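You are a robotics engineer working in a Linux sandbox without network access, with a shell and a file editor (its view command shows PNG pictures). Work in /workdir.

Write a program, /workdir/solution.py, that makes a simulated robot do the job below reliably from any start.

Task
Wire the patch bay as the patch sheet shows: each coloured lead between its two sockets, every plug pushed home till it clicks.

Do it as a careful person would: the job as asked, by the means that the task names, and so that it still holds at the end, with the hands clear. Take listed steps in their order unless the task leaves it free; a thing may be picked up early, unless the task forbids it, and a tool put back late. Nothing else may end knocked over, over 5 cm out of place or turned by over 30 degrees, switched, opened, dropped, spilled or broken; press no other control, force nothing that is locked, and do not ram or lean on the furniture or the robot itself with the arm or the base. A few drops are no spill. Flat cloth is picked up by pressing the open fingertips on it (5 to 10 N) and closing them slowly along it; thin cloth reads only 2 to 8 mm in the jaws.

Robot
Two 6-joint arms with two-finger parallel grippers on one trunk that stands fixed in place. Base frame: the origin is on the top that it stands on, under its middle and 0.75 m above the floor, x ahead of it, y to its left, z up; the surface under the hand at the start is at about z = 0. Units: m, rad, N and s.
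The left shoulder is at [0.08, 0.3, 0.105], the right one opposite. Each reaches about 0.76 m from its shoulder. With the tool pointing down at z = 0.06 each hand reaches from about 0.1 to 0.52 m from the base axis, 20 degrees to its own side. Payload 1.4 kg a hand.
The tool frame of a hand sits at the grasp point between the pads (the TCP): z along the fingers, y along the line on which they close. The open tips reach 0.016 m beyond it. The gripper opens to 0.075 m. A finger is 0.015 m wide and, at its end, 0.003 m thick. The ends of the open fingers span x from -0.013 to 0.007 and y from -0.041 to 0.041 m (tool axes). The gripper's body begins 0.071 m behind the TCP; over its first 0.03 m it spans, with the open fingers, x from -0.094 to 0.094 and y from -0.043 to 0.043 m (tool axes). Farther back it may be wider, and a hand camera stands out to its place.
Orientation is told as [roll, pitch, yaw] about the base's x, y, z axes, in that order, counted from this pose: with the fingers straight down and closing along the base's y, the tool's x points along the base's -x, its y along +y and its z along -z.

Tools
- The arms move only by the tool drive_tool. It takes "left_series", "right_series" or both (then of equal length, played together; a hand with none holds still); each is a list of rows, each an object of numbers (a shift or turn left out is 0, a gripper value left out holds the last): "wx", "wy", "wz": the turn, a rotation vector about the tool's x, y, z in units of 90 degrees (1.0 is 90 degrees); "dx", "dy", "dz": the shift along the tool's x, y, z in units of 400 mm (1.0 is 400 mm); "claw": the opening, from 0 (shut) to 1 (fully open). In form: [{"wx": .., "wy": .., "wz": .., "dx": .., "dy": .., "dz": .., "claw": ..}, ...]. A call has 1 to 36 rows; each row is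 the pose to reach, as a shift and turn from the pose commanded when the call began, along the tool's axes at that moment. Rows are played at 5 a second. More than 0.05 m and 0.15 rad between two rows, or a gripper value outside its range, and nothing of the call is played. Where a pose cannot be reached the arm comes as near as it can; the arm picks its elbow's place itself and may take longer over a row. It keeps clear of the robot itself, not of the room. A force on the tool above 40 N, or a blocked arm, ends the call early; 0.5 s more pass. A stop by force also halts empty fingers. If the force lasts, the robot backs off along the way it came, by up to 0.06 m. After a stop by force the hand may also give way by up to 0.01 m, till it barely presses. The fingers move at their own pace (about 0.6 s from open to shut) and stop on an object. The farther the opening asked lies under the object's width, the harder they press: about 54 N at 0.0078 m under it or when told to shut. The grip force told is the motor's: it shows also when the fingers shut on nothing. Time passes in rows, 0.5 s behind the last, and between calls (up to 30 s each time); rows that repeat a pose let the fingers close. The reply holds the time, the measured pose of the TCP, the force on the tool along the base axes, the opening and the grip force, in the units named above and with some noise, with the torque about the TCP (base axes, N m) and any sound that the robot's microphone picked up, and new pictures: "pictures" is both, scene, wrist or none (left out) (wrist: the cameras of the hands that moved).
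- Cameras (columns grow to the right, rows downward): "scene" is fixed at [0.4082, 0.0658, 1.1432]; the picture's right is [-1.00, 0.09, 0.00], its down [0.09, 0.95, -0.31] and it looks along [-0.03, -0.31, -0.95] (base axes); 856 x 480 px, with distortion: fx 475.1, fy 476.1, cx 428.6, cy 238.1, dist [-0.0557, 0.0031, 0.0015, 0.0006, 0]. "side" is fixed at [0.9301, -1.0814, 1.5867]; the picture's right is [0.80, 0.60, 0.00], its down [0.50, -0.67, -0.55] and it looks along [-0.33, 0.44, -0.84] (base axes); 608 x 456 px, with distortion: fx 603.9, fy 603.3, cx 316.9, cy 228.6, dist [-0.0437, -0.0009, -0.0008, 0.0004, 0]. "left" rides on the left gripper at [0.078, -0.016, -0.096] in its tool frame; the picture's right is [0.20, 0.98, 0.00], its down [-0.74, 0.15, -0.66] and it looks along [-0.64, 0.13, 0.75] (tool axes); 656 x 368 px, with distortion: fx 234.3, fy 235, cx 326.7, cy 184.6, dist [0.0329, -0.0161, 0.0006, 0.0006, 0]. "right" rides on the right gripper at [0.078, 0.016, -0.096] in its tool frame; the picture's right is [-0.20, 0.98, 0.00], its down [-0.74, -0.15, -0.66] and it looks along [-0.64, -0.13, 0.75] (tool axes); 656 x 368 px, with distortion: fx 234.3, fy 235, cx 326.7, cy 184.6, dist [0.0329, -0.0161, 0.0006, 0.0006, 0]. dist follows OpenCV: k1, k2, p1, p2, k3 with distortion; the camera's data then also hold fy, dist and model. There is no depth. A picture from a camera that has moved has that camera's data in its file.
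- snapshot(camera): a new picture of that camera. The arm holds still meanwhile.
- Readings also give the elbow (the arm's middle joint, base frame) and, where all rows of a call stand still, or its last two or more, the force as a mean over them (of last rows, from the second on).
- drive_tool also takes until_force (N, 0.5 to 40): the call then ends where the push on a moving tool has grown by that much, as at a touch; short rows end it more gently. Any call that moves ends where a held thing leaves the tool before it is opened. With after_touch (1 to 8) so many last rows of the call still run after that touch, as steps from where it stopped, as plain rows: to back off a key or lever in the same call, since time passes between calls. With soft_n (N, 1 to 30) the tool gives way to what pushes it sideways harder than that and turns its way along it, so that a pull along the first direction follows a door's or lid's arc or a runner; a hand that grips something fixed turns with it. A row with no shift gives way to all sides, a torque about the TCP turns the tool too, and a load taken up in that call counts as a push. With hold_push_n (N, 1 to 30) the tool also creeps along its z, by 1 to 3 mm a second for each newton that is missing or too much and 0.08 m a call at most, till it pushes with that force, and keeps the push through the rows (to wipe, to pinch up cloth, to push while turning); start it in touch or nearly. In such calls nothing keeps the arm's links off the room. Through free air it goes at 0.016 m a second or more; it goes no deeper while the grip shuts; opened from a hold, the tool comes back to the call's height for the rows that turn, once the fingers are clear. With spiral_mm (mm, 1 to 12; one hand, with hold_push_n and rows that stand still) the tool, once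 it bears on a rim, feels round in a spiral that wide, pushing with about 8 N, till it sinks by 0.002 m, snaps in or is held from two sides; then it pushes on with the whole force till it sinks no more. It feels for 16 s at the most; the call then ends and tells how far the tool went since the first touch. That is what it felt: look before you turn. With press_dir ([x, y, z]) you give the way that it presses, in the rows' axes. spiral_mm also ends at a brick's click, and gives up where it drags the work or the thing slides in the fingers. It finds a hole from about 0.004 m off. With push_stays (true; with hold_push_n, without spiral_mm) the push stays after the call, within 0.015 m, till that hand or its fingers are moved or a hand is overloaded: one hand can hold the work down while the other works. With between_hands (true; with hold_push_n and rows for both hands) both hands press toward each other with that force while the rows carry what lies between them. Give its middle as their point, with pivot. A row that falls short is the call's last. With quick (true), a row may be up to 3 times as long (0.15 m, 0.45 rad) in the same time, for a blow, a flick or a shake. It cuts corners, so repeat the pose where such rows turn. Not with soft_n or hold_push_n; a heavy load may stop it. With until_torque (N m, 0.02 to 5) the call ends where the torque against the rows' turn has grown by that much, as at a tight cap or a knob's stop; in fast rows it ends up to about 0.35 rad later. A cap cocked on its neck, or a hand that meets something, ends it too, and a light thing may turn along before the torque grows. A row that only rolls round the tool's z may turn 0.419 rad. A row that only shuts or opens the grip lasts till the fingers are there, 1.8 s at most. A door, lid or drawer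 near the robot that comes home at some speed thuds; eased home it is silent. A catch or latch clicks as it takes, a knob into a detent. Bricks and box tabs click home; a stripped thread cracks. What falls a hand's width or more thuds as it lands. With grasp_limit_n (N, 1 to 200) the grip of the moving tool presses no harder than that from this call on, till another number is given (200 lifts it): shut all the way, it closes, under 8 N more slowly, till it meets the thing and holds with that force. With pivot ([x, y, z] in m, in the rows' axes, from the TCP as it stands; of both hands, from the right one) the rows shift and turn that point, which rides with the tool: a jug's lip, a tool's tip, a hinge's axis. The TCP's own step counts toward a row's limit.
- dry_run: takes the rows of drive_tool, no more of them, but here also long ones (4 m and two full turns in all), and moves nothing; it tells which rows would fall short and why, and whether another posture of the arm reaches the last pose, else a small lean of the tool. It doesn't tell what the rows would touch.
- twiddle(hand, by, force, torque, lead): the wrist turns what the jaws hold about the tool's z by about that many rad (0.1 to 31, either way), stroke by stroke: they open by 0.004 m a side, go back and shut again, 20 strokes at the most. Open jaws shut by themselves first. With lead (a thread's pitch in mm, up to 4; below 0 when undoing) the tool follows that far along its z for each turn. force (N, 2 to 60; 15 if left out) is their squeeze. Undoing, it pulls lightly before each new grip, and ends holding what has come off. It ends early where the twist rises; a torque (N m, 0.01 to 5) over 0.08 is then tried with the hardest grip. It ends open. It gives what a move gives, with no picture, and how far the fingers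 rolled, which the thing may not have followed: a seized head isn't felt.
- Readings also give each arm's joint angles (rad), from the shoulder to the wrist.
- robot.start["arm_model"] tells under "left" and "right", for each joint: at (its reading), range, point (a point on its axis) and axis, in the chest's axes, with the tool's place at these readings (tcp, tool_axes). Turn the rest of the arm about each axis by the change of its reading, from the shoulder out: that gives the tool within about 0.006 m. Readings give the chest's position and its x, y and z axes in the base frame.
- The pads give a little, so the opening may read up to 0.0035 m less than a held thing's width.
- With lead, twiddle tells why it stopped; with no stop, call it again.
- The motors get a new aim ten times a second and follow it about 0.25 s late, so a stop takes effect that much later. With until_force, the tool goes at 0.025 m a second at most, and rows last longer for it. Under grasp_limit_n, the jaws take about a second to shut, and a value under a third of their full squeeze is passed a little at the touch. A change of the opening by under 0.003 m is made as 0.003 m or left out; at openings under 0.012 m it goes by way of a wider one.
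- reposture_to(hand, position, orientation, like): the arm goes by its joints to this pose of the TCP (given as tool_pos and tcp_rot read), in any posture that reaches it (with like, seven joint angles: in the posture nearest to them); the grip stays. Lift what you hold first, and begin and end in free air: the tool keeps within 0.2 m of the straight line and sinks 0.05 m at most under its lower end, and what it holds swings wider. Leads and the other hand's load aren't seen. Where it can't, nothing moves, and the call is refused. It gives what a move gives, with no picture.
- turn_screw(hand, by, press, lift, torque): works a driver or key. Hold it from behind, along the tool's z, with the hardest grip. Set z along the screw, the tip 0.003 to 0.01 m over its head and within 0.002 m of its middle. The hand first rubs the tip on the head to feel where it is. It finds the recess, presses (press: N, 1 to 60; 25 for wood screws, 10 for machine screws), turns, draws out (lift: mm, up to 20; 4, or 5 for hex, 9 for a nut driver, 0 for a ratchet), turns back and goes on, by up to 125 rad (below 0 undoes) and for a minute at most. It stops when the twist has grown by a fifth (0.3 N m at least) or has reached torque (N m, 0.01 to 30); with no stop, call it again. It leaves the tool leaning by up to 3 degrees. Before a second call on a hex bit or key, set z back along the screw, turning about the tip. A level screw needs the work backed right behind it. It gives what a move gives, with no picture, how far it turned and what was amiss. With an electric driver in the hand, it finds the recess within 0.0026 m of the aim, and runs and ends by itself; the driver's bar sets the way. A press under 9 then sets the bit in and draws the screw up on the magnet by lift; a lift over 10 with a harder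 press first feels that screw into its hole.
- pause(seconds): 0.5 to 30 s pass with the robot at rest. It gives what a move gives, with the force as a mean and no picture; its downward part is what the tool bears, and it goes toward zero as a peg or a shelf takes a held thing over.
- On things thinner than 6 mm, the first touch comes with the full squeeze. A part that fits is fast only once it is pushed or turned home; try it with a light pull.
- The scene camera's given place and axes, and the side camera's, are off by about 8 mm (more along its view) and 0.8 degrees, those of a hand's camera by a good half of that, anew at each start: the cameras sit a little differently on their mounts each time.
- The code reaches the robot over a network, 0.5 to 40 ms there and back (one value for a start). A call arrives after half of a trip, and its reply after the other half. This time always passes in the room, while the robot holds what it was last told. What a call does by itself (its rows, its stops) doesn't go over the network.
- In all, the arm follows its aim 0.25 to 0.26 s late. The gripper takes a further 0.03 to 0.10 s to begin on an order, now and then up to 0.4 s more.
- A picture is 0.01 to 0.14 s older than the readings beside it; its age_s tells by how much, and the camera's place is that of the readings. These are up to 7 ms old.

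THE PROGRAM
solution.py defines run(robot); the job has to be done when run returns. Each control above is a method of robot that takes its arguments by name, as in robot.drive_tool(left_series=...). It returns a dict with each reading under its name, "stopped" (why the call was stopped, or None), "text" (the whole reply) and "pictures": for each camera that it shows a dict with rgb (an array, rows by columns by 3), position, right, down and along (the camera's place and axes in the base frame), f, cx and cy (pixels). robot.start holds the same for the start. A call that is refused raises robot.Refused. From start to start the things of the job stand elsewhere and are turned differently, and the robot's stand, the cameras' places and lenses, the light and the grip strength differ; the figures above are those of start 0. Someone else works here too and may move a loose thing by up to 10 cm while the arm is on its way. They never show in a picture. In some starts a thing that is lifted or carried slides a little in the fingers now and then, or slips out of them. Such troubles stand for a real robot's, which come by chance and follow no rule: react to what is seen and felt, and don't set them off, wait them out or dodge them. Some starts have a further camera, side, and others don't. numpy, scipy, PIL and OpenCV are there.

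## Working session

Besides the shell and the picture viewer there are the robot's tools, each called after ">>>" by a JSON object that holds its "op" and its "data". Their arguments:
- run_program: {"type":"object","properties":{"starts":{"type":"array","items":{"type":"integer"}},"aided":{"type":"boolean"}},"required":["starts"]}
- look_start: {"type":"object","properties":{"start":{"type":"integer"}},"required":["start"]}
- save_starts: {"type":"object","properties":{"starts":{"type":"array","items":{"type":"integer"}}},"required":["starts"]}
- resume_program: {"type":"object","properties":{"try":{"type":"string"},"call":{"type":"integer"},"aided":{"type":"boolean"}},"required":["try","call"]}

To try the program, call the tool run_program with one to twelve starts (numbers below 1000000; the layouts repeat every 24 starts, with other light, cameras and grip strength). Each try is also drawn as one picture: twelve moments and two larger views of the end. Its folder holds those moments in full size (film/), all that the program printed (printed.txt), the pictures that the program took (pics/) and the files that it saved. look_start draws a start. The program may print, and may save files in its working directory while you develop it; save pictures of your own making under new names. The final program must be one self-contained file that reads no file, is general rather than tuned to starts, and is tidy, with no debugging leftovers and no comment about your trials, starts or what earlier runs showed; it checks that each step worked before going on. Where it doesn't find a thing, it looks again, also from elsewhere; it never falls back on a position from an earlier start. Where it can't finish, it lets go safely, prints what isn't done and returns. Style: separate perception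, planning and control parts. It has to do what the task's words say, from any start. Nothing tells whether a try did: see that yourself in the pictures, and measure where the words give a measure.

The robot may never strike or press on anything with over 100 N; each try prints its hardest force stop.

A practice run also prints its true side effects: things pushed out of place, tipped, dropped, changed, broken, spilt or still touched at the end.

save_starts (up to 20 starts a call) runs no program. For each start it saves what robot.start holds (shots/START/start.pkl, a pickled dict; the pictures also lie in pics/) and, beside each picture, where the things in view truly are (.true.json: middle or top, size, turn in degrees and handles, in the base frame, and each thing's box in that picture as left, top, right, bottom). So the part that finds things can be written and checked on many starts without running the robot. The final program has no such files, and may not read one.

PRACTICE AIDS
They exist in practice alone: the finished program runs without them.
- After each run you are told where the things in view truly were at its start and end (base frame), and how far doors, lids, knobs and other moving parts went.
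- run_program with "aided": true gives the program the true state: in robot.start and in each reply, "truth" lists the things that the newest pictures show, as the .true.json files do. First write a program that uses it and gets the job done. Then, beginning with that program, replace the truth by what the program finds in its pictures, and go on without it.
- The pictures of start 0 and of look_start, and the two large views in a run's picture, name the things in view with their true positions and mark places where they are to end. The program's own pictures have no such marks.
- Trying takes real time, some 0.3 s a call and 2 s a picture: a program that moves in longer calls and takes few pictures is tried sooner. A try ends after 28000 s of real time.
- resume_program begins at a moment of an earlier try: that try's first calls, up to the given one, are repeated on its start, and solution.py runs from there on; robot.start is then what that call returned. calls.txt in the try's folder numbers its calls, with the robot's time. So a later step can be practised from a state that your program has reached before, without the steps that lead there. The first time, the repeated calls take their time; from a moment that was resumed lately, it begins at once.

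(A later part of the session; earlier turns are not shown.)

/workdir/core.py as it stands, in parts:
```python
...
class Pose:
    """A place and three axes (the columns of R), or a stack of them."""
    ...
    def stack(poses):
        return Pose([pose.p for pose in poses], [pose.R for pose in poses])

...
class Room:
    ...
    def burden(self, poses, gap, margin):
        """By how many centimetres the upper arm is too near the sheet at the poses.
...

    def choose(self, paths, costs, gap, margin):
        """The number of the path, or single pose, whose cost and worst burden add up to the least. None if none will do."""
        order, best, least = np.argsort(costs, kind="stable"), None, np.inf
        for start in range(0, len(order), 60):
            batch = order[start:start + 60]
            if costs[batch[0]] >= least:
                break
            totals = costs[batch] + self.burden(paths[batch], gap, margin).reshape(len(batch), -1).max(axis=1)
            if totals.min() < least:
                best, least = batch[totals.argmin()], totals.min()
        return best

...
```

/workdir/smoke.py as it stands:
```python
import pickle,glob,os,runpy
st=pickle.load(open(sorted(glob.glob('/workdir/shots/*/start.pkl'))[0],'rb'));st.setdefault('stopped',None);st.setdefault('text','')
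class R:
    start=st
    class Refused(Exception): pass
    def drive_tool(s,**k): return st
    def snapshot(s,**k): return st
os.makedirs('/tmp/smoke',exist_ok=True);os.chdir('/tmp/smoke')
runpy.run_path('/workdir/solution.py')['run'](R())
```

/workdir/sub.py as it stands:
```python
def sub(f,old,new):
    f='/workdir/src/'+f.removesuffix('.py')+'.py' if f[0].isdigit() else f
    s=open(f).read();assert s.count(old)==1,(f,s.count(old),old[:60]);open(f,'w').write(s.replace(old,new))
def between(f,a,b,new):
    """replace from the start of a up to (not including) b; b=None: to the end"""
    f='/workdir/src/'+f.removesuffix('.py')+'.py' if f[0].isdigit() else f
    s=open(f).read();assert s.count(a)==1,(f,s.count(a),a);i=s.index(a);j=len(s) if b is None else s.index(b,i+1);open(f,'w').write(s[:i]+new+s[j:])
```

```bash
cd /workdir && cat src/60_table.py && cat src/80_picker.py
```

```text
# =============================================================================
# Planning: moves over the table
# =============================================================================

GRIP_PLACE = -0.015
CABLE_PLACES = (-0.06, -0.085)
STEEP = -34.0


class Grasp(namedtuple("Grasp", "plug place aside heading tilt")):
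    """How to take a lying lead: at which place along the plug's axis, how far to its left, and with which stance."""

    @property
    def spot(self):
        return self.plug.at(self.place) + self.aside * np.cross(self.plug.axis, UP)


def on_table(place, heading, tilt):
    """Tool pose(s) with the pads over the place and the fingertips just on the table."""
    pose = tool_at(PAD, place, heading, tilt)
    lowest = pose.to_world([[-0.011, 0, 0.016], [0.005, 0, 0.016]])[..., 2].min(axis=-1)
    return pose.shifted(-lowest[..., None] * UP)


def wrapped(degrees):
    return (degrees + 180) % 360 - 180


def sides_of(plugs):
    """For each plug of a lead, the side to which its cable bends, seen from its tip: 1 left, -1 right."""
    if len(plugs) < 2:
        return [1]
    apart = (plugs[1].at(-0.09) - plugs[0].at(-0.09)) @ np.cross(plugs[0].axis, UP)
    return [1, -1] if apart > 0 else [-1, 1]


def finger_marks(places, along, aside=0.0, steep=True):
    """Points of the table that the fingers sweep when they close, that far left of the places, on things that lie along so."""
    lengthwise = [-0.008, 0.002, 0.012, 0.022] if steep else [-0.008, -0.002, 0.004, 0.01]
    ahead_by, left_by = grid_of(lengthwise, np.append(np.linspace(-0.008, aside - 0.016, 3), np.linspace(0.008, aside + 0.016, 3))).T[..., None]
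    return places[..., None, :] + ahead_by * along[..., None, :] + left_by * np.cross(UP, along)[..., None, :]


def lead_marks(places, along, side):
    """Points of the table under a lead in its shape of rest, given where one plug is taken and its partner's side."""
    legs = grid_of(np.arange(-0.045, 0.11, 0.012), [0.0, PLUG_SPACING])
    bend = [(0.108 + 0.024 * np.sin(angle), 0.024 * (1 - np.cos(angle))) for angle in np.linspace(0, np.pi, 7)]
    ahead_by, aside = np.vstack([legs, bend]).T[..., None]
    return places[..., None, :] + ahead_by * along[..., None, :] + side * aside * np.cross(UP, along)[..., None, :]


class TablePlanner:
    """Finds reachable, clear poses to look at a lead, take a plug, drag it, and stand it up.

    A plug can be set into a socket only if it was taken steeply, from beyond its cable end. The wrist
    allows that near the shoulder alone, so a lead that lies farther out is first dragged to a stage there.
    """

    def __init__(self, room):
        self.room = room
        spots = grid_of(room.bay.p[0] + np.arange(-0.13, 0.061, 0.019), room.bay.p[1] + np.arange(-0.38, 0.381, 0.019),
                        [0.0], np.arange(-70, 71, 10.0))
        spots = spots[room.gaps(spots[:, :3]) > 0.035]
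        spots = spots[room.burden(on_table(spots[:, :3], spots[:, 3], STEEP), 0.012, 0.075) < np.inf]
        self.stages = spots[room.gaps(spots[:, :3] - 0.055 * ahead(spots[:, 3])) > 0.012]

    def viewpoint(self, target, heading):
        """A pose from which the hand's camera sees the target clear of the fingers."""
        tries = grid_of(np.arange(-90, 91, 15.0), np.arange(-20, 31, 10.0), [0.015, 0.035], [-0.08, 0.0, 0.08], [0.11, 0.15, 0.2])
        costs = abs(tries[:, 0] - heading) / 80 + abs(tries[:, 1]) / 30 + abs(tries[:, 2:]) @ [15.0, 7.5, 12.5]
        R = attitude(tries[:, 0], tries[:, 1])
        poses = Pose(target - (R @ tries[:, 2:, None])[..., 0], R)
        best = self.room.choose(poses, costs, 0.02, 0.05)
        return None if best is None else poses[best]

    def steepest(self, place, heading, least):
        """The pose with the pads at the place that is tilted back as far as the wrist allows."""
        poses = tool_at(PAD, place, heading, np.arange(least, 45.0))
        return poses[int(self.room.arm.posture(poses, 0.05)[1].argmax())]

    def grasp(self, holds, plugs, clutter, about=None):
        """The best way to take one of the holds (plug, place, handicap), with room for the fingers. None if there is none.

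        Where the hand is over the plug already, about is its heading, and it has to stay near that.
        """
        grasps, costs = [], []
        for (plug, place, handicap), aside, steep in product(holds, (0.0, -0.0035, 0.0035, -0.007, 0.007), (True, False)):
            marks = finger_marks(plug.at(place), -plug.axis, aside, steep)
            gaps = np.min([clutter.gaps(marks)] + [other.gaps(marks, -0.07) - 0.005 for other in plugs if other is not plug], axis=0)
            burden = handicap + 2000 * abs(aside) + 300 * np.mean(gaps < 0.0005) ** 0.3 + 25 * np.mean(gaps < 0.005) ** 0.3
            for skew, tilt in product((0, -9, 9, 180), (STEEP, STEEP + 1.5, STEEP + 3, -22) if steep else (-10, 0, 15, 30)):
                heading = wrapped(heading_of(-plug.axis) + skew)
                if about is None or abs(wrapped(heading - about)) < 50:
                    grasps.append(Grasp(plug, place, aside, heading, tilt))
                    costs.append(burden + abs(skew) + 0.4 * (tilt - STEEP) + 15 * (tilt > STEEP + 3))
        if not grasps:
            return None
        poses = on_table(*map(np.array, zip(*[(grasp.spot, grasp.heading, grasp.tilt) for grasp in grasps])))
        best = self.room.choose(poses, np.array(costs) / 20, *((0.005, 0.05) if about is None else (0.002, 0.04)))
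        return None if best is None else grasps[best]

    def drag(self, pose, plug, side, clutter, least):
        """Poses that drag the lead in the jaws to a stage, or that at least turn it toward one."""
        start, place = pose.to_world(PAD) * [1, 1, 0], plug.at(GRIP_PLACE) * [1, 1, 0]
        heading, tilt = stance_of(pose)
        spots, along = self.stages[:, :3], ahead(self.stages[:, 3])
        swing = wrapped(self.stages[:, 3] - heading_of(-plug.axis))
        parts = np.linspace(0, 1, 7)[1:]
        marks, beside = lead_marks(spots, along, side), side * PLUG_SPACING * np.cross(UP, along)
        trails = place + parts[:, None] * (spots - place)[:, None]
        trails = np.concatenate([trails, trails + beside[:, None]], axis=1)
        costs = norm(spots - place) + 0.0012 * abs(swing)
        costs += 0.2 * (costs < least) + 3 * np.maximum(0.025 - self.room.gaps(spots + beside), 0)
        costs += 15 * np.maximum(0.014 - clutter.gaps(finger_marks(spots, along)).min(axis=1), 0)
        costs += 0.25 * np.sqrt(np.mean(clutter.gaps(marks) < 0.01, axis=1)) + 0.2 * np.mean(self.room.gaps(marks) < 0, axis=1)
        costs += 0.2 * np.mean(clutter.gaps(trails) < 0.015, axis=1)
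        costs += 0.5 * np.maximum(side * (spots - place) @ np.cross(plug.axis, UP), 0)
        order = np.argsort(costs)[:400]
        ends = spots[order] + (start - place) @ unit(-plug.axis * [1, 1, 0]) * along[order]
        for share in (1.0, 0.6, 0.3, 0.0):
            places = start + parts[:, None] * (ends - start)[:, None]
            paths = on_table(places, heading + share * swing[order, None] * parts, tilt)
            free = (self.room.gaps(places) > 0.008).all(axis=1)
            best = self.room.choose(paths[free], costs[order][free] / 0.05, 0.002, 0.0)
            if best is not None:
                return list(paths[free][best])
        return None

    def raising(self, pose, held, side):
        """Poses that stand the held plug upright close over the table, so that the lead keeps its shape."""
        heading, tilt = stance_of(pose)
        start = pose.to_world(held.tip)
        tries = grid_of(np.arange(-0.02, 0.2, 0.02), np.arange(-0.2, 0.21, 0.02), np.arange(-60, 61, 10.0))
        ends = start * [1, 1, 0] + np.column_stack([tries[:, :2], np.full(len(tries), 0.022)])
        partner = ends * [1, 1, 0] + 0.055 * ahead(tries[:, 2] + 90 * side)
        costs = norm(tries[:, :2] - [0.04, 0]) + 0.001 * abs(tries[:, 2] - heading)
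        costs += 3 * np.maximum(0.04 - self.room.gaps(partner), 0) + 3 * np.maximum(ends[:, 0] - self.room.bay.p[0] - 0.08, 0)
        costs += 0.5 * np.maximum((ends - start) @ ahead(heading + 90 * side) - 0.015, 0)
        parts = np.array([0.3, 0.5, 0.75, 1.0])
        paths = tool_at(held.tip, start + 0.008 * UP + parts[:, None] * (ends - start)[:, None],
                        heading + parts * (tries[:, 2:] - heading), tilt + parts * (upright_tilt(held) - tilt))
        best = self.room.choose(paths, costs / 0.06, 0.008, 0.03)
        return None if best is None else list(paths[best])

    def laying(self, held, side, clutter):
        """Poses that lower the hanging lead on a free part of the table, with its plugs apart, and tip it over there."""
        bay = self.room.bay.p
        spots = grid_of(bay[0] + np.arange(-0.14, 0.011, 0.02), bay[1] + np.arange(-0.38, 0.381, 0.02), [0.0], np.arange(-40, 41, 10.0))
        tips, headings = spots[:, :3], spots[:, 3]
        along, aside = ahead(headings), ahead(headings + 90 * side)
        grips = tips + (TIP - GRIP_PLACE) * along
        marks = lead_marks(grips, along, side)
        costs = 0.2 * norm(tips - bay) + norm(np.column_stack([grips, headings / 500])[:, None] - self.stages * [1, 1, 1, 1 / 500]).min(axis=1)
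        costs += np.sqrt(np.mean(self.room.gaps(marks) < 0.035, axis=1)) + 0.4 * np.sqrt(np.mean(clutter.gaps(marks) < 0.02, axis=1))
        places = np.stack([tips + 0.025 * aside - 0.015 * along] + [tips] * 4, axis=1) + np.outer([0.11, 0.018, 0.012, 0.01, 0.01], UP)
        paths = tool_at(held.tip, places, headings[:, None], upright_tilt(held) - np.array([0, 0, 25, 50, 68]))
        best = self.room.choose(paths, costs / 0.06, 0.005, 0.03)
        return None if best is None else list(paths[best])


def carrying(room, start, held, place, heights):
    """Poses that take the upright plug from the start through those heights over a place, or as near as the arm allows.

    The hand turns little, and not so that the elbow swings back into the sheet on the way.
    """
    tries = grid_of(np.arange(0.0, 0.13, 0.015), np.arange(-100.0, 101.0, 5.0), [0.0, 5.0, 10.0])
    parts, costs, poses = np.linspace(0.25, 1, 4)[:, None], abs(tries) @ [800.0, 0.6, 2.0] / 30, [start]
    for height in heights:
        before = np.append(poses[-1].to_world(held.tip), stance_of(poses[-1]))
        places = place * [1, 1, 0] + height * UP + tries[:, :1] * ahead(heading_of(place - room.shoulder))
        ends = np.column_stack([places, before[3] + tries[:, 1], upright_tilt(held) + tries[:, 2]])
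        stations = before + parts * (ends - before)[:, None]
        paths = tool_at(held.tip, stations[..., :3], stations[..., 3], stations[..., 4])
        best = room.choose(paths, costs, 0.002, np.array([-0.1, -0.1, -0.1, 0.03]))
        poses.append(room.best_of(paths[:, -1], costs, 0.005) if best is None else paths[best, -1])
    return poses[1:]


def upright_tilt(held):
    """The tool's tilt at which the plug in its jaws points straight down."""
    return np.degrees(np.arctan2(held.axis[0], held.axis[2]))


# =============================================================================
# Control: taking a lead off the table
# =============================================================================

SLACK, NARROW, AJAR, WIDE = 0.24, 0.33, 0.38, 0.42
CARRY_HEIGHT = 0.335


def holds_barrel(hand):
    return 0.011 < hand.width < 0.0148


def hoisting(hand, room, held):
    """Poses that lift the held plug till its partner hangs clear above the other leads."""
    return carrying(room, hand.aim, held, hand.aim.to_world(held.tip), (0.14, 0.24, CARRY_HEIGHT))


class Picker:
    """Takes one plug of a lead and lifts it upright, with the other one hanging beside it."""

    def __init__(self, hand, room, scout):
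        self.hand, self.room, self.scout = hand, room, scout
        self.planner = TablePlanner(room)
        self.clutter = None
        self.tried, self.last_seen = Counter(), {}

    def take(self, colour):
        """Lift a lead by a plug. Gives that plug in the tool's frame, and the side on which its partner hangs.

        Holds that have been tried on this lead before are the less likely to be chosen again.
        """
        hand, tried = self.hand, self.tried
        for _ in range(7):
            plugs, self.clutter = self.scout.find_lead(self.room, self.planner, colour, self.last_seen.get(colour, []))
            sides = sides_of(plugs)
            holds = [(plug, place, 30 * (side < 0) + 120 * (place != GRIP_PLACE) - 100 * place + 100 * tried[colour, side, place])
                     for plug, side in zip(plugs, sides) for place in (GRIP_PLACE,) + CABLE_PLACES]
            grasp = self.planner.grasp(holds, plugs, self.clutter)
            if grasp is None:
                raise Trouble(f"the {colour} lead lies out of reach")
            side = sides[plugs.index(grasp.plug)]
            tried[colour, side, grasp.place] += 1
            held = self.pinch(colour, grasp)
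            if held is not None and (grasp.place != GRIP_PLACE or held.axis[0] < 0):
                self.drag(held, side, 0.08)
            elif held is not None and (held := self.stand_up(colour, held, side)):
                side = self.hoist(colour, held, side, [hand.seen])
                if holds_barrel(hand):
                    return held, side
            self.leave(colour)
        raise Trouble(f"the {colour} lead could not be picked up")

    def hoist(self, colour, held, side, views):
        """Lift the lead clear. Tells on which side the free plug hangs, from a new view, the given ones and the expected side."""
        view = self.hand.look(*hoisting(self.hand, self.room, held), step=0.035, calm=True)
        return hanging_side([*views, view], colour, held, side)

    def pinch(self, colour, grasp):
        """Close the fingers on a lying lead, after a close look. Gives its plug in the tool's frame, or None."""
        hand, planner = self.hand, self.planner
        for _ in range(3):
            before = grasp
            if norm(hand.aim.to_world(PAD) - grasp.spot) > 0.05:
                travel(hand, self.room, planner.steepest(grasp.spot + 0.06 * UP, grasp.heading, grasp.tilt), claw=AJAR)
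            view = hand.look(planner.steepest(grasp.spot + 0.022 * UP, grasp.heading, grasp.tilt), step=0.02, claw=AJAR)
            plugs = self.close_look(view, colour, grasp.plug)
            grasp = plugs and planner.grasp([(plugs[0], grasp.place, 0)], plugs, self.clutter, grasp.heading)
            if not grasp:
                return None
            if norm(grasp.spot - before.spot) < 0.015 and abs(wrapped(grasp.heading - before.heading)) < 15:
                break
        self.settle(on_table(grasp.spot, grasp.heading, grasp.tilt), 0.012)
        hand.move(claw=0, rest=2)
        caught = holds_barrel(hand) if grasp.place == GRIP_PLACE else 0.002 < hand.width < 0.0075
        return self.in_jaws(grasp.plug) if caught else None

    def settle(self, goal, height):
        """Bring the fingertips down on the table at the goal, from that height."""
        hand = self.hand
        aim = goal.shifted(np.clip(hand.aim.p - hand.pose.p, -0.003, 0.003) * [1, 1, 0])
        hand.move(aim.shifted(height * UP), aim.shifted(-0.002 * UP), step=0.008, rest=1)
        error = np.clip(goal.to_world(PAD) - hand.pose.to_world(PAD), -0.012, 0.012) * [1, 1, 0]
        if norm(error) > 0.005:
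            hand.move(hand.aim.shifted(error + 0.006 * UP), hand.aim.shifted(error), rest=1)

    def in_jaws(self, plug):
        """A lying plug in the tool's frame, as it sits once the jaws have shut on it."""
        held = plug.moved(on_table(self.hand.pose.to_world(PAD), *stance_of(self.hand.pose)).inverse())
        return Plug(held.middle * [1, 0, 1], held.axis * [1, 0, 1])

    def close_look(self, view, colour, expected):
        """The plug that lies about as expected, then its partner if that shows close by."""
        place = expected.at(GRIP_PLACE)
        plugs = [plug for plug in lying_plugs(view, colour, place[:2], (0.03, 0.03), 0.0) if plug.score > 0.6]
        plugs.sort(key=lambda plug: 25 * norm(plug.at(GRIP_PLACE) - place) + norm(plug.axis - expected.axis) - plug.score)
        if not plugs or norm(plugs[0].at(GRIP_PLACE) - place) > 0.035 or plugs[0].axis @ expected.axis < 0.6:
            return []
        plugs = plugs[:1] + [plug for plug in plugs[1:2] if plug.score > 0.7]
        self.room.blank_out(view)
        blank_out_hand(view, self.hand.width)
        self.clutter.update(view, plugs, 0.25)
        return plugs

    def stand_up(self, colour, held, side):
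        """Drag the plug in the jaws to where it is clear and can be held steeply, and stand it up. Gives it as it sits, or None."""
        hand = self.hand
        for attempt in range(4):
            plug = held.moved(hand.pose)
            crossed = attempt < 2 and self.clutter.gaps(lead_marks(plug.at(GRIP_PLACE), -plug.axis, side))[6:].min() < 0.002
            raising = 48 < upright_tilt(held) < 60.5 and not crossed and self.planner.raising(hand.pose, held, side)
            if raising:
                way = [hand.pose.shifted(0.002 * UP), hand.pose.shifted(0.008 * UP), *raising]
                view = hand.look(*way[1:], step=0.02, angle_step=0.1)
                if not holds_barrel(hand):
                    return None
                held = held_plug([view], colour, held, 0.004)
                if abs((PAD - held.middle) @ held.axis - GRIP_PLACE) < 0.012 and 42 < upright_tilt(held) < 62:
                    return held
                hand.move(*way[::-1], step=0.02, angle_step=0.1)
            elif not self.drag(held, side, 0.08 if crossed else 0.02):
                return None
            if not (held := self.swivel(colour, held)):
                return None
        return None

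    def drag(self, held, side, least):
        """Drag the held lead toward a stage. Tells whether it came along."""
        hand = self.hand
        path = self.planner.drag(hand.pose, held.moved(hand.pose), side, self.clutter, least)
        if path:
            hand.move(*(pose.shifted(0.009 * UP) for pose in [hand.pose] + path), path[-1].shifted(0.002 * UP),
                      step=0.015, angle_step=0.08)
        return bool(path) and hand.width > 0.002

    def swivel(self, colour, held):
        """Slacken the grip on the lying plug, tilt the hand back round it, and grip again. Gives the plug as it sits, or None."""
        hand, (heading, _) = self.hand, stance_of(self.hand.pose)
        plug = held.moved(hand.pose)
        plug = Plug.through(plug.at(GRIP_PLACE) * [1, 1, 0] + BARREL_RADIUS * UP, GRIP_PLACE, plug.axis * [1, 1, 0])
        _, tilt = stance_of(self.planner.steepest(plug.at(GRIP_PLACE), heading, STEEP))
        hand.move(claw=SLACK, rest=1)
        view = hand.look(on_table(plug.at(GRIP_PLACE), heading, tilt).shifted(0.003 * UP), step=0.015, angle_step=0.12)
        for seen in self.close_look(view, colour, plug):
            if abs(view.tool.to_own(seen.at(GRIP_PLACE))[1]) < 0.006:
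                plug = seen
        self.settle(on_table(plug.at(GRIP_PLACE), heading, tilt), 0.002)
        hand.move(claw=0, rest=2)
        return self.in_jaws(plug) if holds_barrel(hand) else None

    def let_go(self):
        """Open the fingers, and rise from the table."""
        hand = self.hand
        hand.move(claw=AJAR, rest=1)
        heading, tilt = stance_of(hand.aim)
        place = hand.aim.to_world(PAD)
        if place[2] < 0.05:
            hand.move(*(self.planner.steepest(place * [1, 1, 0] + height * UP, heading, tilt) for height in (0.03, 0.07)), step=0.025)

    def leave(self, colour):
        """Let go of a lead on the table, and note where."""
        self.last_seen[colour] = [self.hand.pose.to_world(PAD) * [1, 1, 0]]
        self.let_go()

    def lay_down(self, colour, held, side):
        """Put the hanging lead back on the table."""
        hand, way = self.hand, self.planner.laying(held, side, self.clutter)
        if way is None:
            raise Trouble("there is no room on the table to lay a lead down")
        hand.move(*carrying(self.room, way[0], held, way[0].to_world(held.tip), (0.17, 0.24, CARRY_HEIGHT))[::-1], step=0.03, calm=True)
        hand.move(*way, step=0.02, angle_step=0.1)
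        self.leave(colour)
```

```bash
cd /workdir && python3 t76.py; cat build.py; cat dev.py e24.py
```

```text
3005 0 1 -44.0 -39/56(0) -44/56(0) -44/56(0) b0.2 low 0.2
3005 1 1 -44.0 1/56(0) 21/56(0) 31/56(0) b2.2 low 2.2
3005 2 1 -44.0 -19/56(15) -44/56(30) -44/56(0) b2.9 low 2.9
3005 2 -1 -44.0 -14/56(0) -39/56(0) -44/56(0) b1.2 low 1.2
3005 3 1 -44.0 -4/56(0) -34/56(30) -39/56(15) b1.0 low 0.7
3005 4 1 -44.0 1/56(15) -24/56(30) -34/56(30) b0.4 low -1.0
3005 4 -1 -44.0 1/56(0) -24/56(0) -29/56(0) b-0.1 low -1.5
   hoist [258.  36.  88.] -20 -10/56(15) 5/56(45) 70/56(0) b-2.0
   hoist [ 206. -477.   86.] -60 -60/56(0) -60/56(0) -60/56(0) b-0.0
   hoist [273.  56.  87.] -20 -10/56(0) 5/56(15) 65/56(0) b-2.3
   hoist [257.  46.  85.] -20 -10/56(15) 10/56(45) 65/56(0) b-2.2
   hoist [293.   8.  86.] -30 -15/56(0) 0/56(0) 25/56(0) b-2.6
   hoist [313.  62.  86.] -20 -15/56(0) 0/56(0) 40/56(0) b-3.4
   hoist [273. -15.  86.] -30 -15/56(15) -0/56(45) 20/56(0) b-2.6
   hoist [ 251. -635.   83.] -10 -10/56(0) -20/56(0) -60/56(0) b2.4
2.832974549
3009 0 1 -44.0 -39/56(0) -44/56(0) -44/56(0) b-5.4 low -5.4
3009 1 1 -44.0 -24/56(0) -44/56(0) -44/56(0) b-4.8 low -4.8
3009 2 1 -44.0 -14/56(0) -39/56(0) -44/56(0) b-3.6 low -3.6
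3009 2 -1 -44.0 -14/56(0) -39/56(0) -44/56(0) b-4.4 low -4.4
3009 3 1 -44.0 -4/56(0) -29/56(0) -34/56(0) b-3.5 low -4.5
3009 4 1 -44.0 6/56(0) -19/56(0) -29/56(0) b-3.3 low -6.6
3009 4 -1 -44.0 1/56(0) -24/56(0) -29/56(0) b-5.1 low -7.1
   hoist [256.  32.  86.] -20 -10/56(30) 5/56(45) 80/56(0) b-7.5
   hoist [ 346. -584.   87.] 40 25/56(0) 10/56(0) -20/56(0) b-0.3
   hoist [227. 139.  86.] -10 5/56(0) 25/56(30) 55/66(60) b-9.9
   hoist [ 143. -161.   86.] 0 10/56(30) 25/56(30) 55/56(15) b-0.2
   hoist [ 318. -682.   87.] 0 0/56(0) -10/56(0) -35/61(0) b-0.5
1.4340146159999998
3021 0 1 -44.0 -34/56(0) -44/56(0) -44/56(0) b-1.1 low -1.1
3021 1 1 -44.0 -24/56(0) -44/56(0) -44/56(0) b1.1 low 1.1
3021 2 1 -44.0 -9/56(0) -34/56(0) -44/56(0) b0.4 low 0.4
3021 2 -1 -44.0 -14/56(0) -34/56(0) -44/56(0) b-1.2 low -1.4
3021 3 1 -44.0 1/56(0) -24/56(0) -34/56(0) b0.3 low -1.8
3021 4 1 -44.0 6/56(0) -19/56(0) -24/56(0) b-0.9 low -2.7
3021 4 -1 -44.0 1/56(0) -24/56(0) -29/56(0) b-2.0 low -3.3
   hoist [273.  55.  88.] -20 -10/56(0) 5/56(15) 60/56(0) b-4.3
   hoist [ 216. -484.   88.] -60 -60/56(0) -60/56(0) -60/56(0) b-1.4
   hoist [208. 125.  87.] -10 5/56(15) 30/61(75) 65/61(0) b-4.7
   hoist [ 181. -122.   86.] 10 10/56(0) 15/56(0) 40/56(0) b-0.4
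   hoist [ 305. -681.   84.] -10 -10/56(0) -20/56(0) -40/61(0) b1.1
1.810859668
3001 0 1 -44.0 -39/56(0) -44/56(0) -44/56(0) b-1.3 low -1.3
3001 1 1 -44.0 -24/56(0) -44/56(0) -44/56(0) b-0.3 low -0.3
3001 2 1 -44.0 -9/56(0) -39/56(15) -44/56(0) b0.7 low 0.7
3001 2 -1 -44.0 -14/56(0) -34/56(0) -44/56(0) b-0.4 low -0.5
3001 3 1 -44.0 -4/56(15) -29/56(15) -34/56(15) b0.0 low -1.0
3001 4 1 -44.0 6/56(0) -19/56(15) -24/56(0) b0.1 low -2.6
3001 4 -1 -44.0 1/56(0) -19/56(0) -29/56(0) b-1.0 low -3.0
   hoist [274. -46.  86.] -30 -20/56(15) -5/56(15) 20/56(0) b-3.5
   hoist [ 316. -556.   87.] 10 10/56(0) -0/56(0) -30/56(0) b0.4
   hoist [208. 100.  86.] -10 5/56(45) 15/66(75) 60/56(0) b-4.8
   hoist [ 290. -159.   86.] 40 40/56(0) 40/56(0) 40/56(0) b0.1
   hoist [ 312. -613.   86.] 10 -10/56(0) -25/56(0) -40/61(0) b1.4
1.768204421
import glob,sys
src=''.join(open(f).read() for f in sorted(glob.glob('/workdir/src/[0-9]*.py')))
open('/workdir/core.py','w').write(src.rstrip()+'\n')
if len(sys.argv)>1:
    open('/workdir/solution.py','w').write((src+''.join(open('/workdir/'+f).read()+'\n' for f in sys.argv[1:] if f!='final')).rstrip()+'\n')
import ast,builtins
t=ast.parse(open('/workdir/solution.py').read());defs=set(dir(builtins))
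for n in ast.walk(t):
    if isinstance(n,ast.Name) and not isinstance(n.ctx,ast.Load): defs.add(n.id)
    elif isinstance(n,(ast.FunctionDef,ast.ClassDef)): defs.add(n.name)
    elif isinstance(n,ast.arg): defs.add(n.arg)
    elif isinstance(n,ast.alias): defs.add((n.asname or n.name).split('.')[0])
    elif isinstance(n,ast.ExceptHandler) and n.name: defs.add(n.name)
print('undefined:',sorted({n.id for n in ast.walk(t) if isinstance(n,ast.Name) and n.id not in defs}))
# ---- development harness (not part of the final program)
import pickle, time, os, copy, glob, traceback, io
from collections import namedtuple
np.set_printoptions(precision=4,suppress=True,linewidth=170)
KEYS=('clock','left_','right_','chest ')
def extra(r): return ' | '.join(l for l in r['text'].split('\n') if not l.startswith(KEYS+('stops so far',)) and 'joints allow' not in l)
STACK=[];CALL=[0];TRUTH=[[]];JOB=[None];NOTES=[]
def say(*a):
    with open('trace.txt','a') as f: print(*a,file=f)
def note(*a):
    s=' '.join(str(x) for x in a);NOTES.append(s);say('##',s)
def mm(v,d=0): return '['+' '.join(f'{x*1000:.{d}f}' for x in v)+']'
def taxis(t):
    y=np.radians(t['yaw']);k=np.radians(t['tilt'])
    return np.array([-np.sin(y)*np.sin(k),np.cos(y)*np.sin(k),-np.cos(k)])
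def tplugs(col): return [Plug(t['centre'],taxis(t)) for t in TRUTH[0] if t['name']==col+' jack plug']
def ypr(R):
    a=Rotation.from_matrix(R@FINGERS_DOWN).as_euler('ZYX',degrees=True);return f'{a[0]:.0f}/{-a[1]:.0f}/{a[2]:.0f}'
def record(r,**k):
    d={a:b for a,b in r.items() if a!='pictures'};d['pictures']={n:{a:(b if a!='rgb' else cv2.imencode('.png',b)[1]) for a,b in p.items()} for n,p in r.get('pictures',{}).items()}
    d.update(k,call=CALL[0],tag='.'.join(STACK))
    with open('log.pkl','ab') as f: pickle.dump(d,f)
    if r.get('truth') and r.get('pictures'): TRUTH[0]=r['truth']
class Wrap:
    def __init__(s,robot): s.r=robot;s.start=robot.start;s.Refused=robot.Refused
    def drive_tool(s,**k):
        r=s.r.drive_tool(**k);CALL[0]+=1;return r
    def dry_run(s,**k):
        r=s.r.dry_run(**k);CALL[0]+=1;return r
    def snapshot(s,**k):
        r=s.r.snapshot(**k);CALL[0]+=1;record(r);say(CALL[0],'snapshot',k);return r
_play=Hand.play
def play(self,readings,claw,**o):
    ok=_play(self,readings,claw,**o);r=self.reply;a=self.arm
    record(r,side=self.side,command=(self.command.p,self.command.R),cal=(a.offsets,a.mount,a.shift),filled=dict(JOB[0].fitter.filled) if hasattr(JOB[0],'fitter') else {})
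    P=self.pose;x=extra(r)
    say(f"{CALL[0]} {'.'.join(STACK[-2:])} t={r['clock']:.0f} p={mm(P.to_world(PAD))} {ypr(P.R)} e={mm(self.reading.p-self.command.p)} w={self.width*1000:.1f} {x[:220]}")
    if r['stopped'] or 'short by' in x or r.get('heard') not in (None,'','snap'): note(CALL[0],'.'.join(STACK[-1:]),re.sub(r'right hand out of reach.*?can: |stops so far[^|]*\| |\(right hand\)| \(1 is at the shoulder\)','',x)[:70])
    return ok
Hand.play=play
def short(x):
    if isinstance(x,Plug): return f'P({mm(x.middle,1)} {x.axis.round(2)} {x.score:.2f})'.replace('  ',' ')
    if isinstance(x,Clutter): return ''
    if isinstance(x,Grasp): return f'G({mm(x.spot)} {x.place} {x.aside} {x.heading:.0f}/{x.tilt:.0f})'
    if isinstance(x,(tuple,list)): return '('+', '.join(short(y) for y in x)+')'
    if isinstance(x,float): return f'{x:.4f}'
    if isinstance(x,Pose): return f'{mm(x.p,1)}'
    if isinstance(x,View): return 'view'
    return str(x)[:60]
def traced(cls,name):
    f=getattr(cls,name)
    def g(*a,**k):
        STACK.append(name)
        try:
            r=f(*a,**k)
            if r is not None or name in('pinch','take_upright','find_standing'): say('   <',name,short(r))
            return r
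        finally: STACK.pop()
    setattr(cls,name,g)
for cls in (Scout,Picker,Fitter,Job):
    for name,f in list(vars(cls).items()):
        if callable(f) and not name.startswith('_') and name not in ('look','upright','check_held','in_jaws','settle','empty','behind','close_look','heading_at','scene','spot_lead','look_for_plugs','advance','work','unfinished','find_free'): traced(cls,name)
_g=TablePlanner.grasp
def _grasp(*a,**k):
    r=_g(*a,**k);say('    grasp',short(r));return r
TablePlanner.grasp=_grasp
def versus(p,col):
    T=tplugs(col)
    if not T: return ''
    t=min(T,key=lambda t:norm(t.middle-p.middle));d=max((t.axis,t.axis*[-1,-1,1]),key=lambda d:d@p.axis)
    return f'err {mm(p.middle-t.middle,1)} tip {mm(p.tip-t.middle-TIP*d,1)} {np.degrees(np.arccos(min(1,d@p.axis))):.0f}deg'
def truths(col): return ' T:'+' '.join(f'{mm(t.middle)}/{t.lean:.0f}' for t in tplugs(col)) if tplugs(col) else ''
def spy(name):
    f=globals()[name]
    def g(v,col,*a,**k):
        r=f(v,col,*a,**k);P=r if isinstance(r,list) else [r]
        if name=='held_plug':
            w=r.moved(v[-1].tool);say(f'     held th={upright_tilt(r):.0f} {mm(r.middle,1)} {r.score:.2f} tip {mm(w.tip,1)} lean {w.lean:.1f}',versus(w,col),'n',len(getattr(v[-1],'sockets',[])),'fix',mm(v[-1].tool.p-v[-1].reckoned.p,1),truths(col))
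        else: say('    ',name,col,*[f'{mm(p.middle)}/{p.lean:.0f} {p.score:.2f} {versus(p,col)};' for p in P[:2]],truths(col))
        return r
    globals()[name]=g
_hs=hanging_side
def hanging_side(V,col,held,e):
    v=V[-1];r=_hs(V,col,held,e);T=sorted(tplugs(col),key=lambda t:t.middle[2]);say('     hanging',r,truths(col),mm(v.tool.to_own(T[0].middle)) if T else '');return r
for n in ('held_plug','lying_plugs','standing_plugs','seated_plug'): spy(n)
def _get(s): return {k:v for k,v in vars(s).items() if k not in('logs','grey','open','channels')}
def _set(s,d):
    vars(s).update(d);s.open=np.ones(s.rgb.shape[:2],np.float32);s.logs=np.log(s.rgb.astype(np.float32)+6);s.grey=np.log(s.rgb.mean(axis=2,dtype=np.float32)+12);s.channels={}
View.__getstate__=_get;View.__setstate__=_set
class Pk(pickle.Pickler):
    def persistent_id(s,o):
        if isinstance(o,Wrap): return 'robot'
        if isinstance(o,dict) and 'pictures' in o: return 'reply'
        if isinstance(o,type) and o.__module__==Job.__module__: return 'c'+o.__name__
def checkpoint(job,i):
    r=job.hand.reply;b=io.BytesIO();Pk(b).dump((job,i));open(f'ck_{CALL[0]:04d}_{r["clock"]:.1f}_{r["right_tool_pos"][0]:.4f}_{r["right_tool_pos"][1]:.4f}.pkl','wb').write(b.getvalue());say('CHECKPOINT',i,'call',CALL[0])
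def restore(robot,pattern='*/ck_*'):
    r=robot.start;F=glob.glob(f'/workdir/runs/{pattern}.pkl')
    def d(f):
        c,x,y=map(float,os.path.basename(f)[:-4].split('_')[2:]);return abs(c-r['clock'])/100+abs(x-r['right_tool_pos'][0])+abs(y-r['right_tool_pos'][1])
    f=min(F,key=d);print('resume',f[14:],round(d(f),4));CALL[0]=int(os.path.basename(f).split('_')[1])
    class U(pickle.Unpickler):
        def persistent_load(s,k): return robot if k=='robot' else r if k=='reply' else globals()[k[1:]]
    job,i=U(open(f,'rb')).load();job.room.arm=job.hand.arm
    return job,i
import builtins;_print=builtins.print
def print(*a,**k):
    if not k and str(a[0]).startswith('Setback'): note(CALL[0],*a)
    else: _print(*a,**k)
def run(robot):
    robot=Wrap(robot);t=time.process_time()
    try: main(robot)
    except Trouble as e: note('TROUBLE',CALL[0],e)
    except Exception: note(re.sub(r'\s*[~^]{3,}','',traceback.format_exc())[-400:])
    print(' ; '.join(NOTES)[-900:]);print('cpu',round(time.process_time()-t))
WATCH=[False];EVERY=[]
def watch(job,y=-0.11):
    if WATCH[0]: return
    h=Hand(job.robot,'left');r=job.robot.dry_run if 0 else None
    h.reply=job.hand.reply;h.command=h.reading
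    h.move(Pose([0.45,0.2,0.22],attitude(-50,35)),Pose([0.47,y,0.15],attitude(-85,50)),claw=0);WATCH[0]=True
_play2=Hand.play
def play2(self,readings,claw,**o):
    if not(WATCH[0] and self.side=='right'): return _play2(self,readings,claw,**o)
    n=4 if STACK and STACK[-1] in EVERY else 99;ok=True
    while readings and ok:
        part,readings=readings[:n],readings[n:]
        ok=_play2(self,part,claw,**(dict(o,pictures='none') if readings else o))
        if STACK[-1:] not in (['align'],['bear_down'],['push_in']): self.robot.snapshot(camera='left')
    return ok
Hand.play=play2
def main(robot):
    if robot.start['clock']>0: job,i=restore(robot);JOB[0]=job
    else:
        job=JOB[0]=Job(robot);record(robot.start);job.survey();i=0
        say('bay',mm(job.room.bay.p,1),'sheet corner',mm(job.room.stand.to_world([0,0.17,0])),job.wiring)
    adv=Job.advance;I=[i]
    def advance(job):
        job.hand.move();checkpoint(job,I[0]);I[0]+=1;step=next_step(job.wiring,job.fitter.filled,job.fitter.home,job.left_out)
        if I[0]>LAST: raise KeyboardInterrupt
        r=adv(job)
        if step: note(step[0][0]+step[1][:2],f"{job.hand.reply['clock']:.0f}")
        return r
    Job.advance=advance
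    try: job.work()
    except KeyboardInterrupt: pass
    job.rest();note('left',job.unfinished())
LAST=40
```

```bash
cd /workdir && cat > p57.py <<'EOF'
from sub import *
sub('55_room','def choose(self, paths, costs, gap, margin):','def choose(self, paths, costs, gap, margin, tolerated=0.0):')
sub('55_room','totals = costs[batch] + self.burden(paths[batch], gap, margin).reshape(len(batch), -1).max(axis=1)',
 'burdens = self.burden(paths[batch], gap, margin).reshape(len(batch), -1) - tolerated\n            totals = costs[batch] + burdens.max(axis=1, initial=0)')
sub('60_table','''    for height in heights:
        before''','''    for height in heights:
        tolerated = np.clip(room.burden(Pose.stack(poses[-1:]), -1.0, -0.1)[0] + 0.3, 1.2, 3.0)
        before''')
sub('60_table','np.array([-0.1, -0.1, -0.1, 0.03]))','np.array([-0.1, -0.1, -0.1, 0.03]), tolerated)')
EOF
python3 p57.py && python3 build.py dev.py e24.py && python3 t76.py
```

```text
undefined: []
3005 0 1 -44.0 -39/56(0) -44/56(0) -44/56(0) b0.2 low 0.2
3005 1 1 -44.0 -24/56(0) -44/56(0) -44/56(0) b2.4 low 2.2
3005 2 1 -44.0 -14/56(0) -34/56(0) -44/56(0) b2.9 low 2.9
3005 2 -1 -44.0 -14/56(0) -39/56(0) -44/56(0) b1.2 low 1.2
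3005 3 1 -44.0 -4/56(0) -29/56(15) -39/56(15) b1.5 low 0.7
3005 4 1 -44.0 6/56(0) -19/56(0) -24/56(0) b1.4 low -1.0
3005 4 -1 -44.0 1/56(0) -24/56(0) -29/56(0) b-0.1 low -1.5
   hoist [258.  36.  88.] -20 -10/56(15) 5/56(45) 70/56(0) b-2.0
   hoist [ 206. -477.   86.] -60 -60/56(0) -60/56(0) -60/56(0) b-0.0
   hoist [273.  56.  87.] -20 -10/56(0) 5/56(15) 65/56(0) b-2.3
   hoist [257.  46.  85.] -20 -10/56(15) 10/56(45) 65/56(0) b-2.2
   hoist [293.   8.  86.] -30 -15/56(0) 0/56(0) 25/56(0) b-2.6
   hoist [313.  62.  86.] -20 -15/56(0) 0/56(0) 40/56(0) b-3.4
   hoist [273. -15.  86.] -30 -15/56(15) -0/56(45) 20/56(0) b-2.6
   hoist [ 251. -635.   83.] -10 -10/56(0) -15/56(0) -40/56(0) b2.6
1.542426969
3009 0 1 -44.0 -39/56(0) -44/56(0) -44/56(0) b-5.4 low -5.4
3009 1 1 -44.0 -24/56(0) -44/56(0) -44/56(0) b-4.8 low -4.8
3009 2 1 -44.0 -14/56(0) -39/56(0) -44/56(0) b-3.6 low -3.6
3009 2 -1 -44.0 -14/56(0) -39/56(0) -44/56(0) b-4.4 low -4.4
3009 3 1 -44.0 -4/56(0) -29/56(0) -34/56(0) b-3.5 low -4.5
3009 4 1 -44.0 6/56(0) -19/56(0) -29/56(0) b-3.3 low -6.6
3009 4 -1 -44.0 1/56(0) -24/56(0) -29/56(0) b-5.1 low -7.1
   hoist [256.  32.  86.] -20 -10/56(30) 5/56(45) 80/56(0) b-7.5
   hoist [ 346. -584.   87.] 40 25/56(0) 10/56(0) -20/56(0) b-0.3
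   hoist [227. 139.  86.] -10 5/56(0) 25/56(30) 55/66(60) b-9.9
   hoist [ 143. -161.   86.] 0 25/56(0) 35/56(15) 55/61(0) b1.3
   hoist [ 318. -682.   87.] 0 0/56(0) -5/56(0) -35/61(0) b1.0
1.439998332
3021 0 1 -44.0 -34/56(0) -44/56(0) -44/56(0) b-1.1 low -1.1
3021 1 1 -44.0 -24/56(0) -44/56(0) -44/56(0) b1.1 low 1.1
3021 2 1 -44.0 -9/56(0) -34/56(0) -44/56(0) b0.4 low 0.4
3021 2 -1 -44.0 -14/56(0) -34/56(0) -44/56(0) b-1.2 low -1.4
3021 3 1 -44.0 1/56(0) -24/56(0) -34/56(0) b0.3 low -1.8
3021 4 1 -44.0 6/56(0) -19/56(0) -24/56(0) b-0.9 low -2.7
3021 4 -1 -44.0 1/56(0) -24/56(0) -29/56(0) b-2.0 low -3.3
   hoist [273.  55.  88.] -20 -10/56(0) 5/56(15) 60/56(0) b-4.3
   hoist [ 216. -484.   88.] -60 -60/56(0) -60/56(0) -60/56(0) b-1.4
   hoist [208. 125.  87.] -10 5/56(15) 30/61(75) 65/61(0) b-4.7
   hoist [ 181. -122.   86.] 10 10/56(0) 15/56(0) 40/56(0) b-0.4
   hoist [ 305. -681.   84.] -10 -10/56(0) -15/56(0) -30/61(0) b1.3
1.6779054060000003
3001 0 1 -44.0 -39/56(0) -44/56(0) -44/56(0) b-1.3 low -1.3
3001 1 1 -44.0 -24/56(0) -44/56(0) -44/56(0) b-0.3 low -0.3
3001 2 1 -44.0 -9/56(0) -34/56(0) -44/56(0) b0.7 low 0.7
3001 2 -1 -44.0 -14/56(0) -34/56(0) -44/56(0) b-0.4 low -0.5
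3001 3 1 -44.0 1/56(0) -24/56(0) -29/56(0) b1.2 low -1.0
3001 4 1 -44.0 6/56(0) -14/56(0) -24/56(0) b0.9 low -2.6
3001 4 -1 -44.0 1/56(0) -19/56(0) -29/56(0) b-1.0 low -3.0
   hoist [274. -46.  86.] -30 -20/56(15) -5/56(15) 20/56(0) b-3.5
   hoist [ 316. -556.   87.] 10 10/56(0) 10/56(0) -15/56(0) b0.9
   hoist [208. 100.  86.] -10 5/56(45) 15/66(75) 60/56(0) b-4.8
   hoist [ 290. -159.   86.] 40 40/56(0) 40/56(0) 40/56(0) b0.1
   hoist [ 312. -613.   86.] 10 10/56(0) -0/56(0) -25/56(0) b1.7
1.7062959380000002
```

```bash
cd /workdir && timeout 500 python3 smoke.py | tail -3
```

```text
TROUBLE 11 the sockets could not be made out
cpu 1
```

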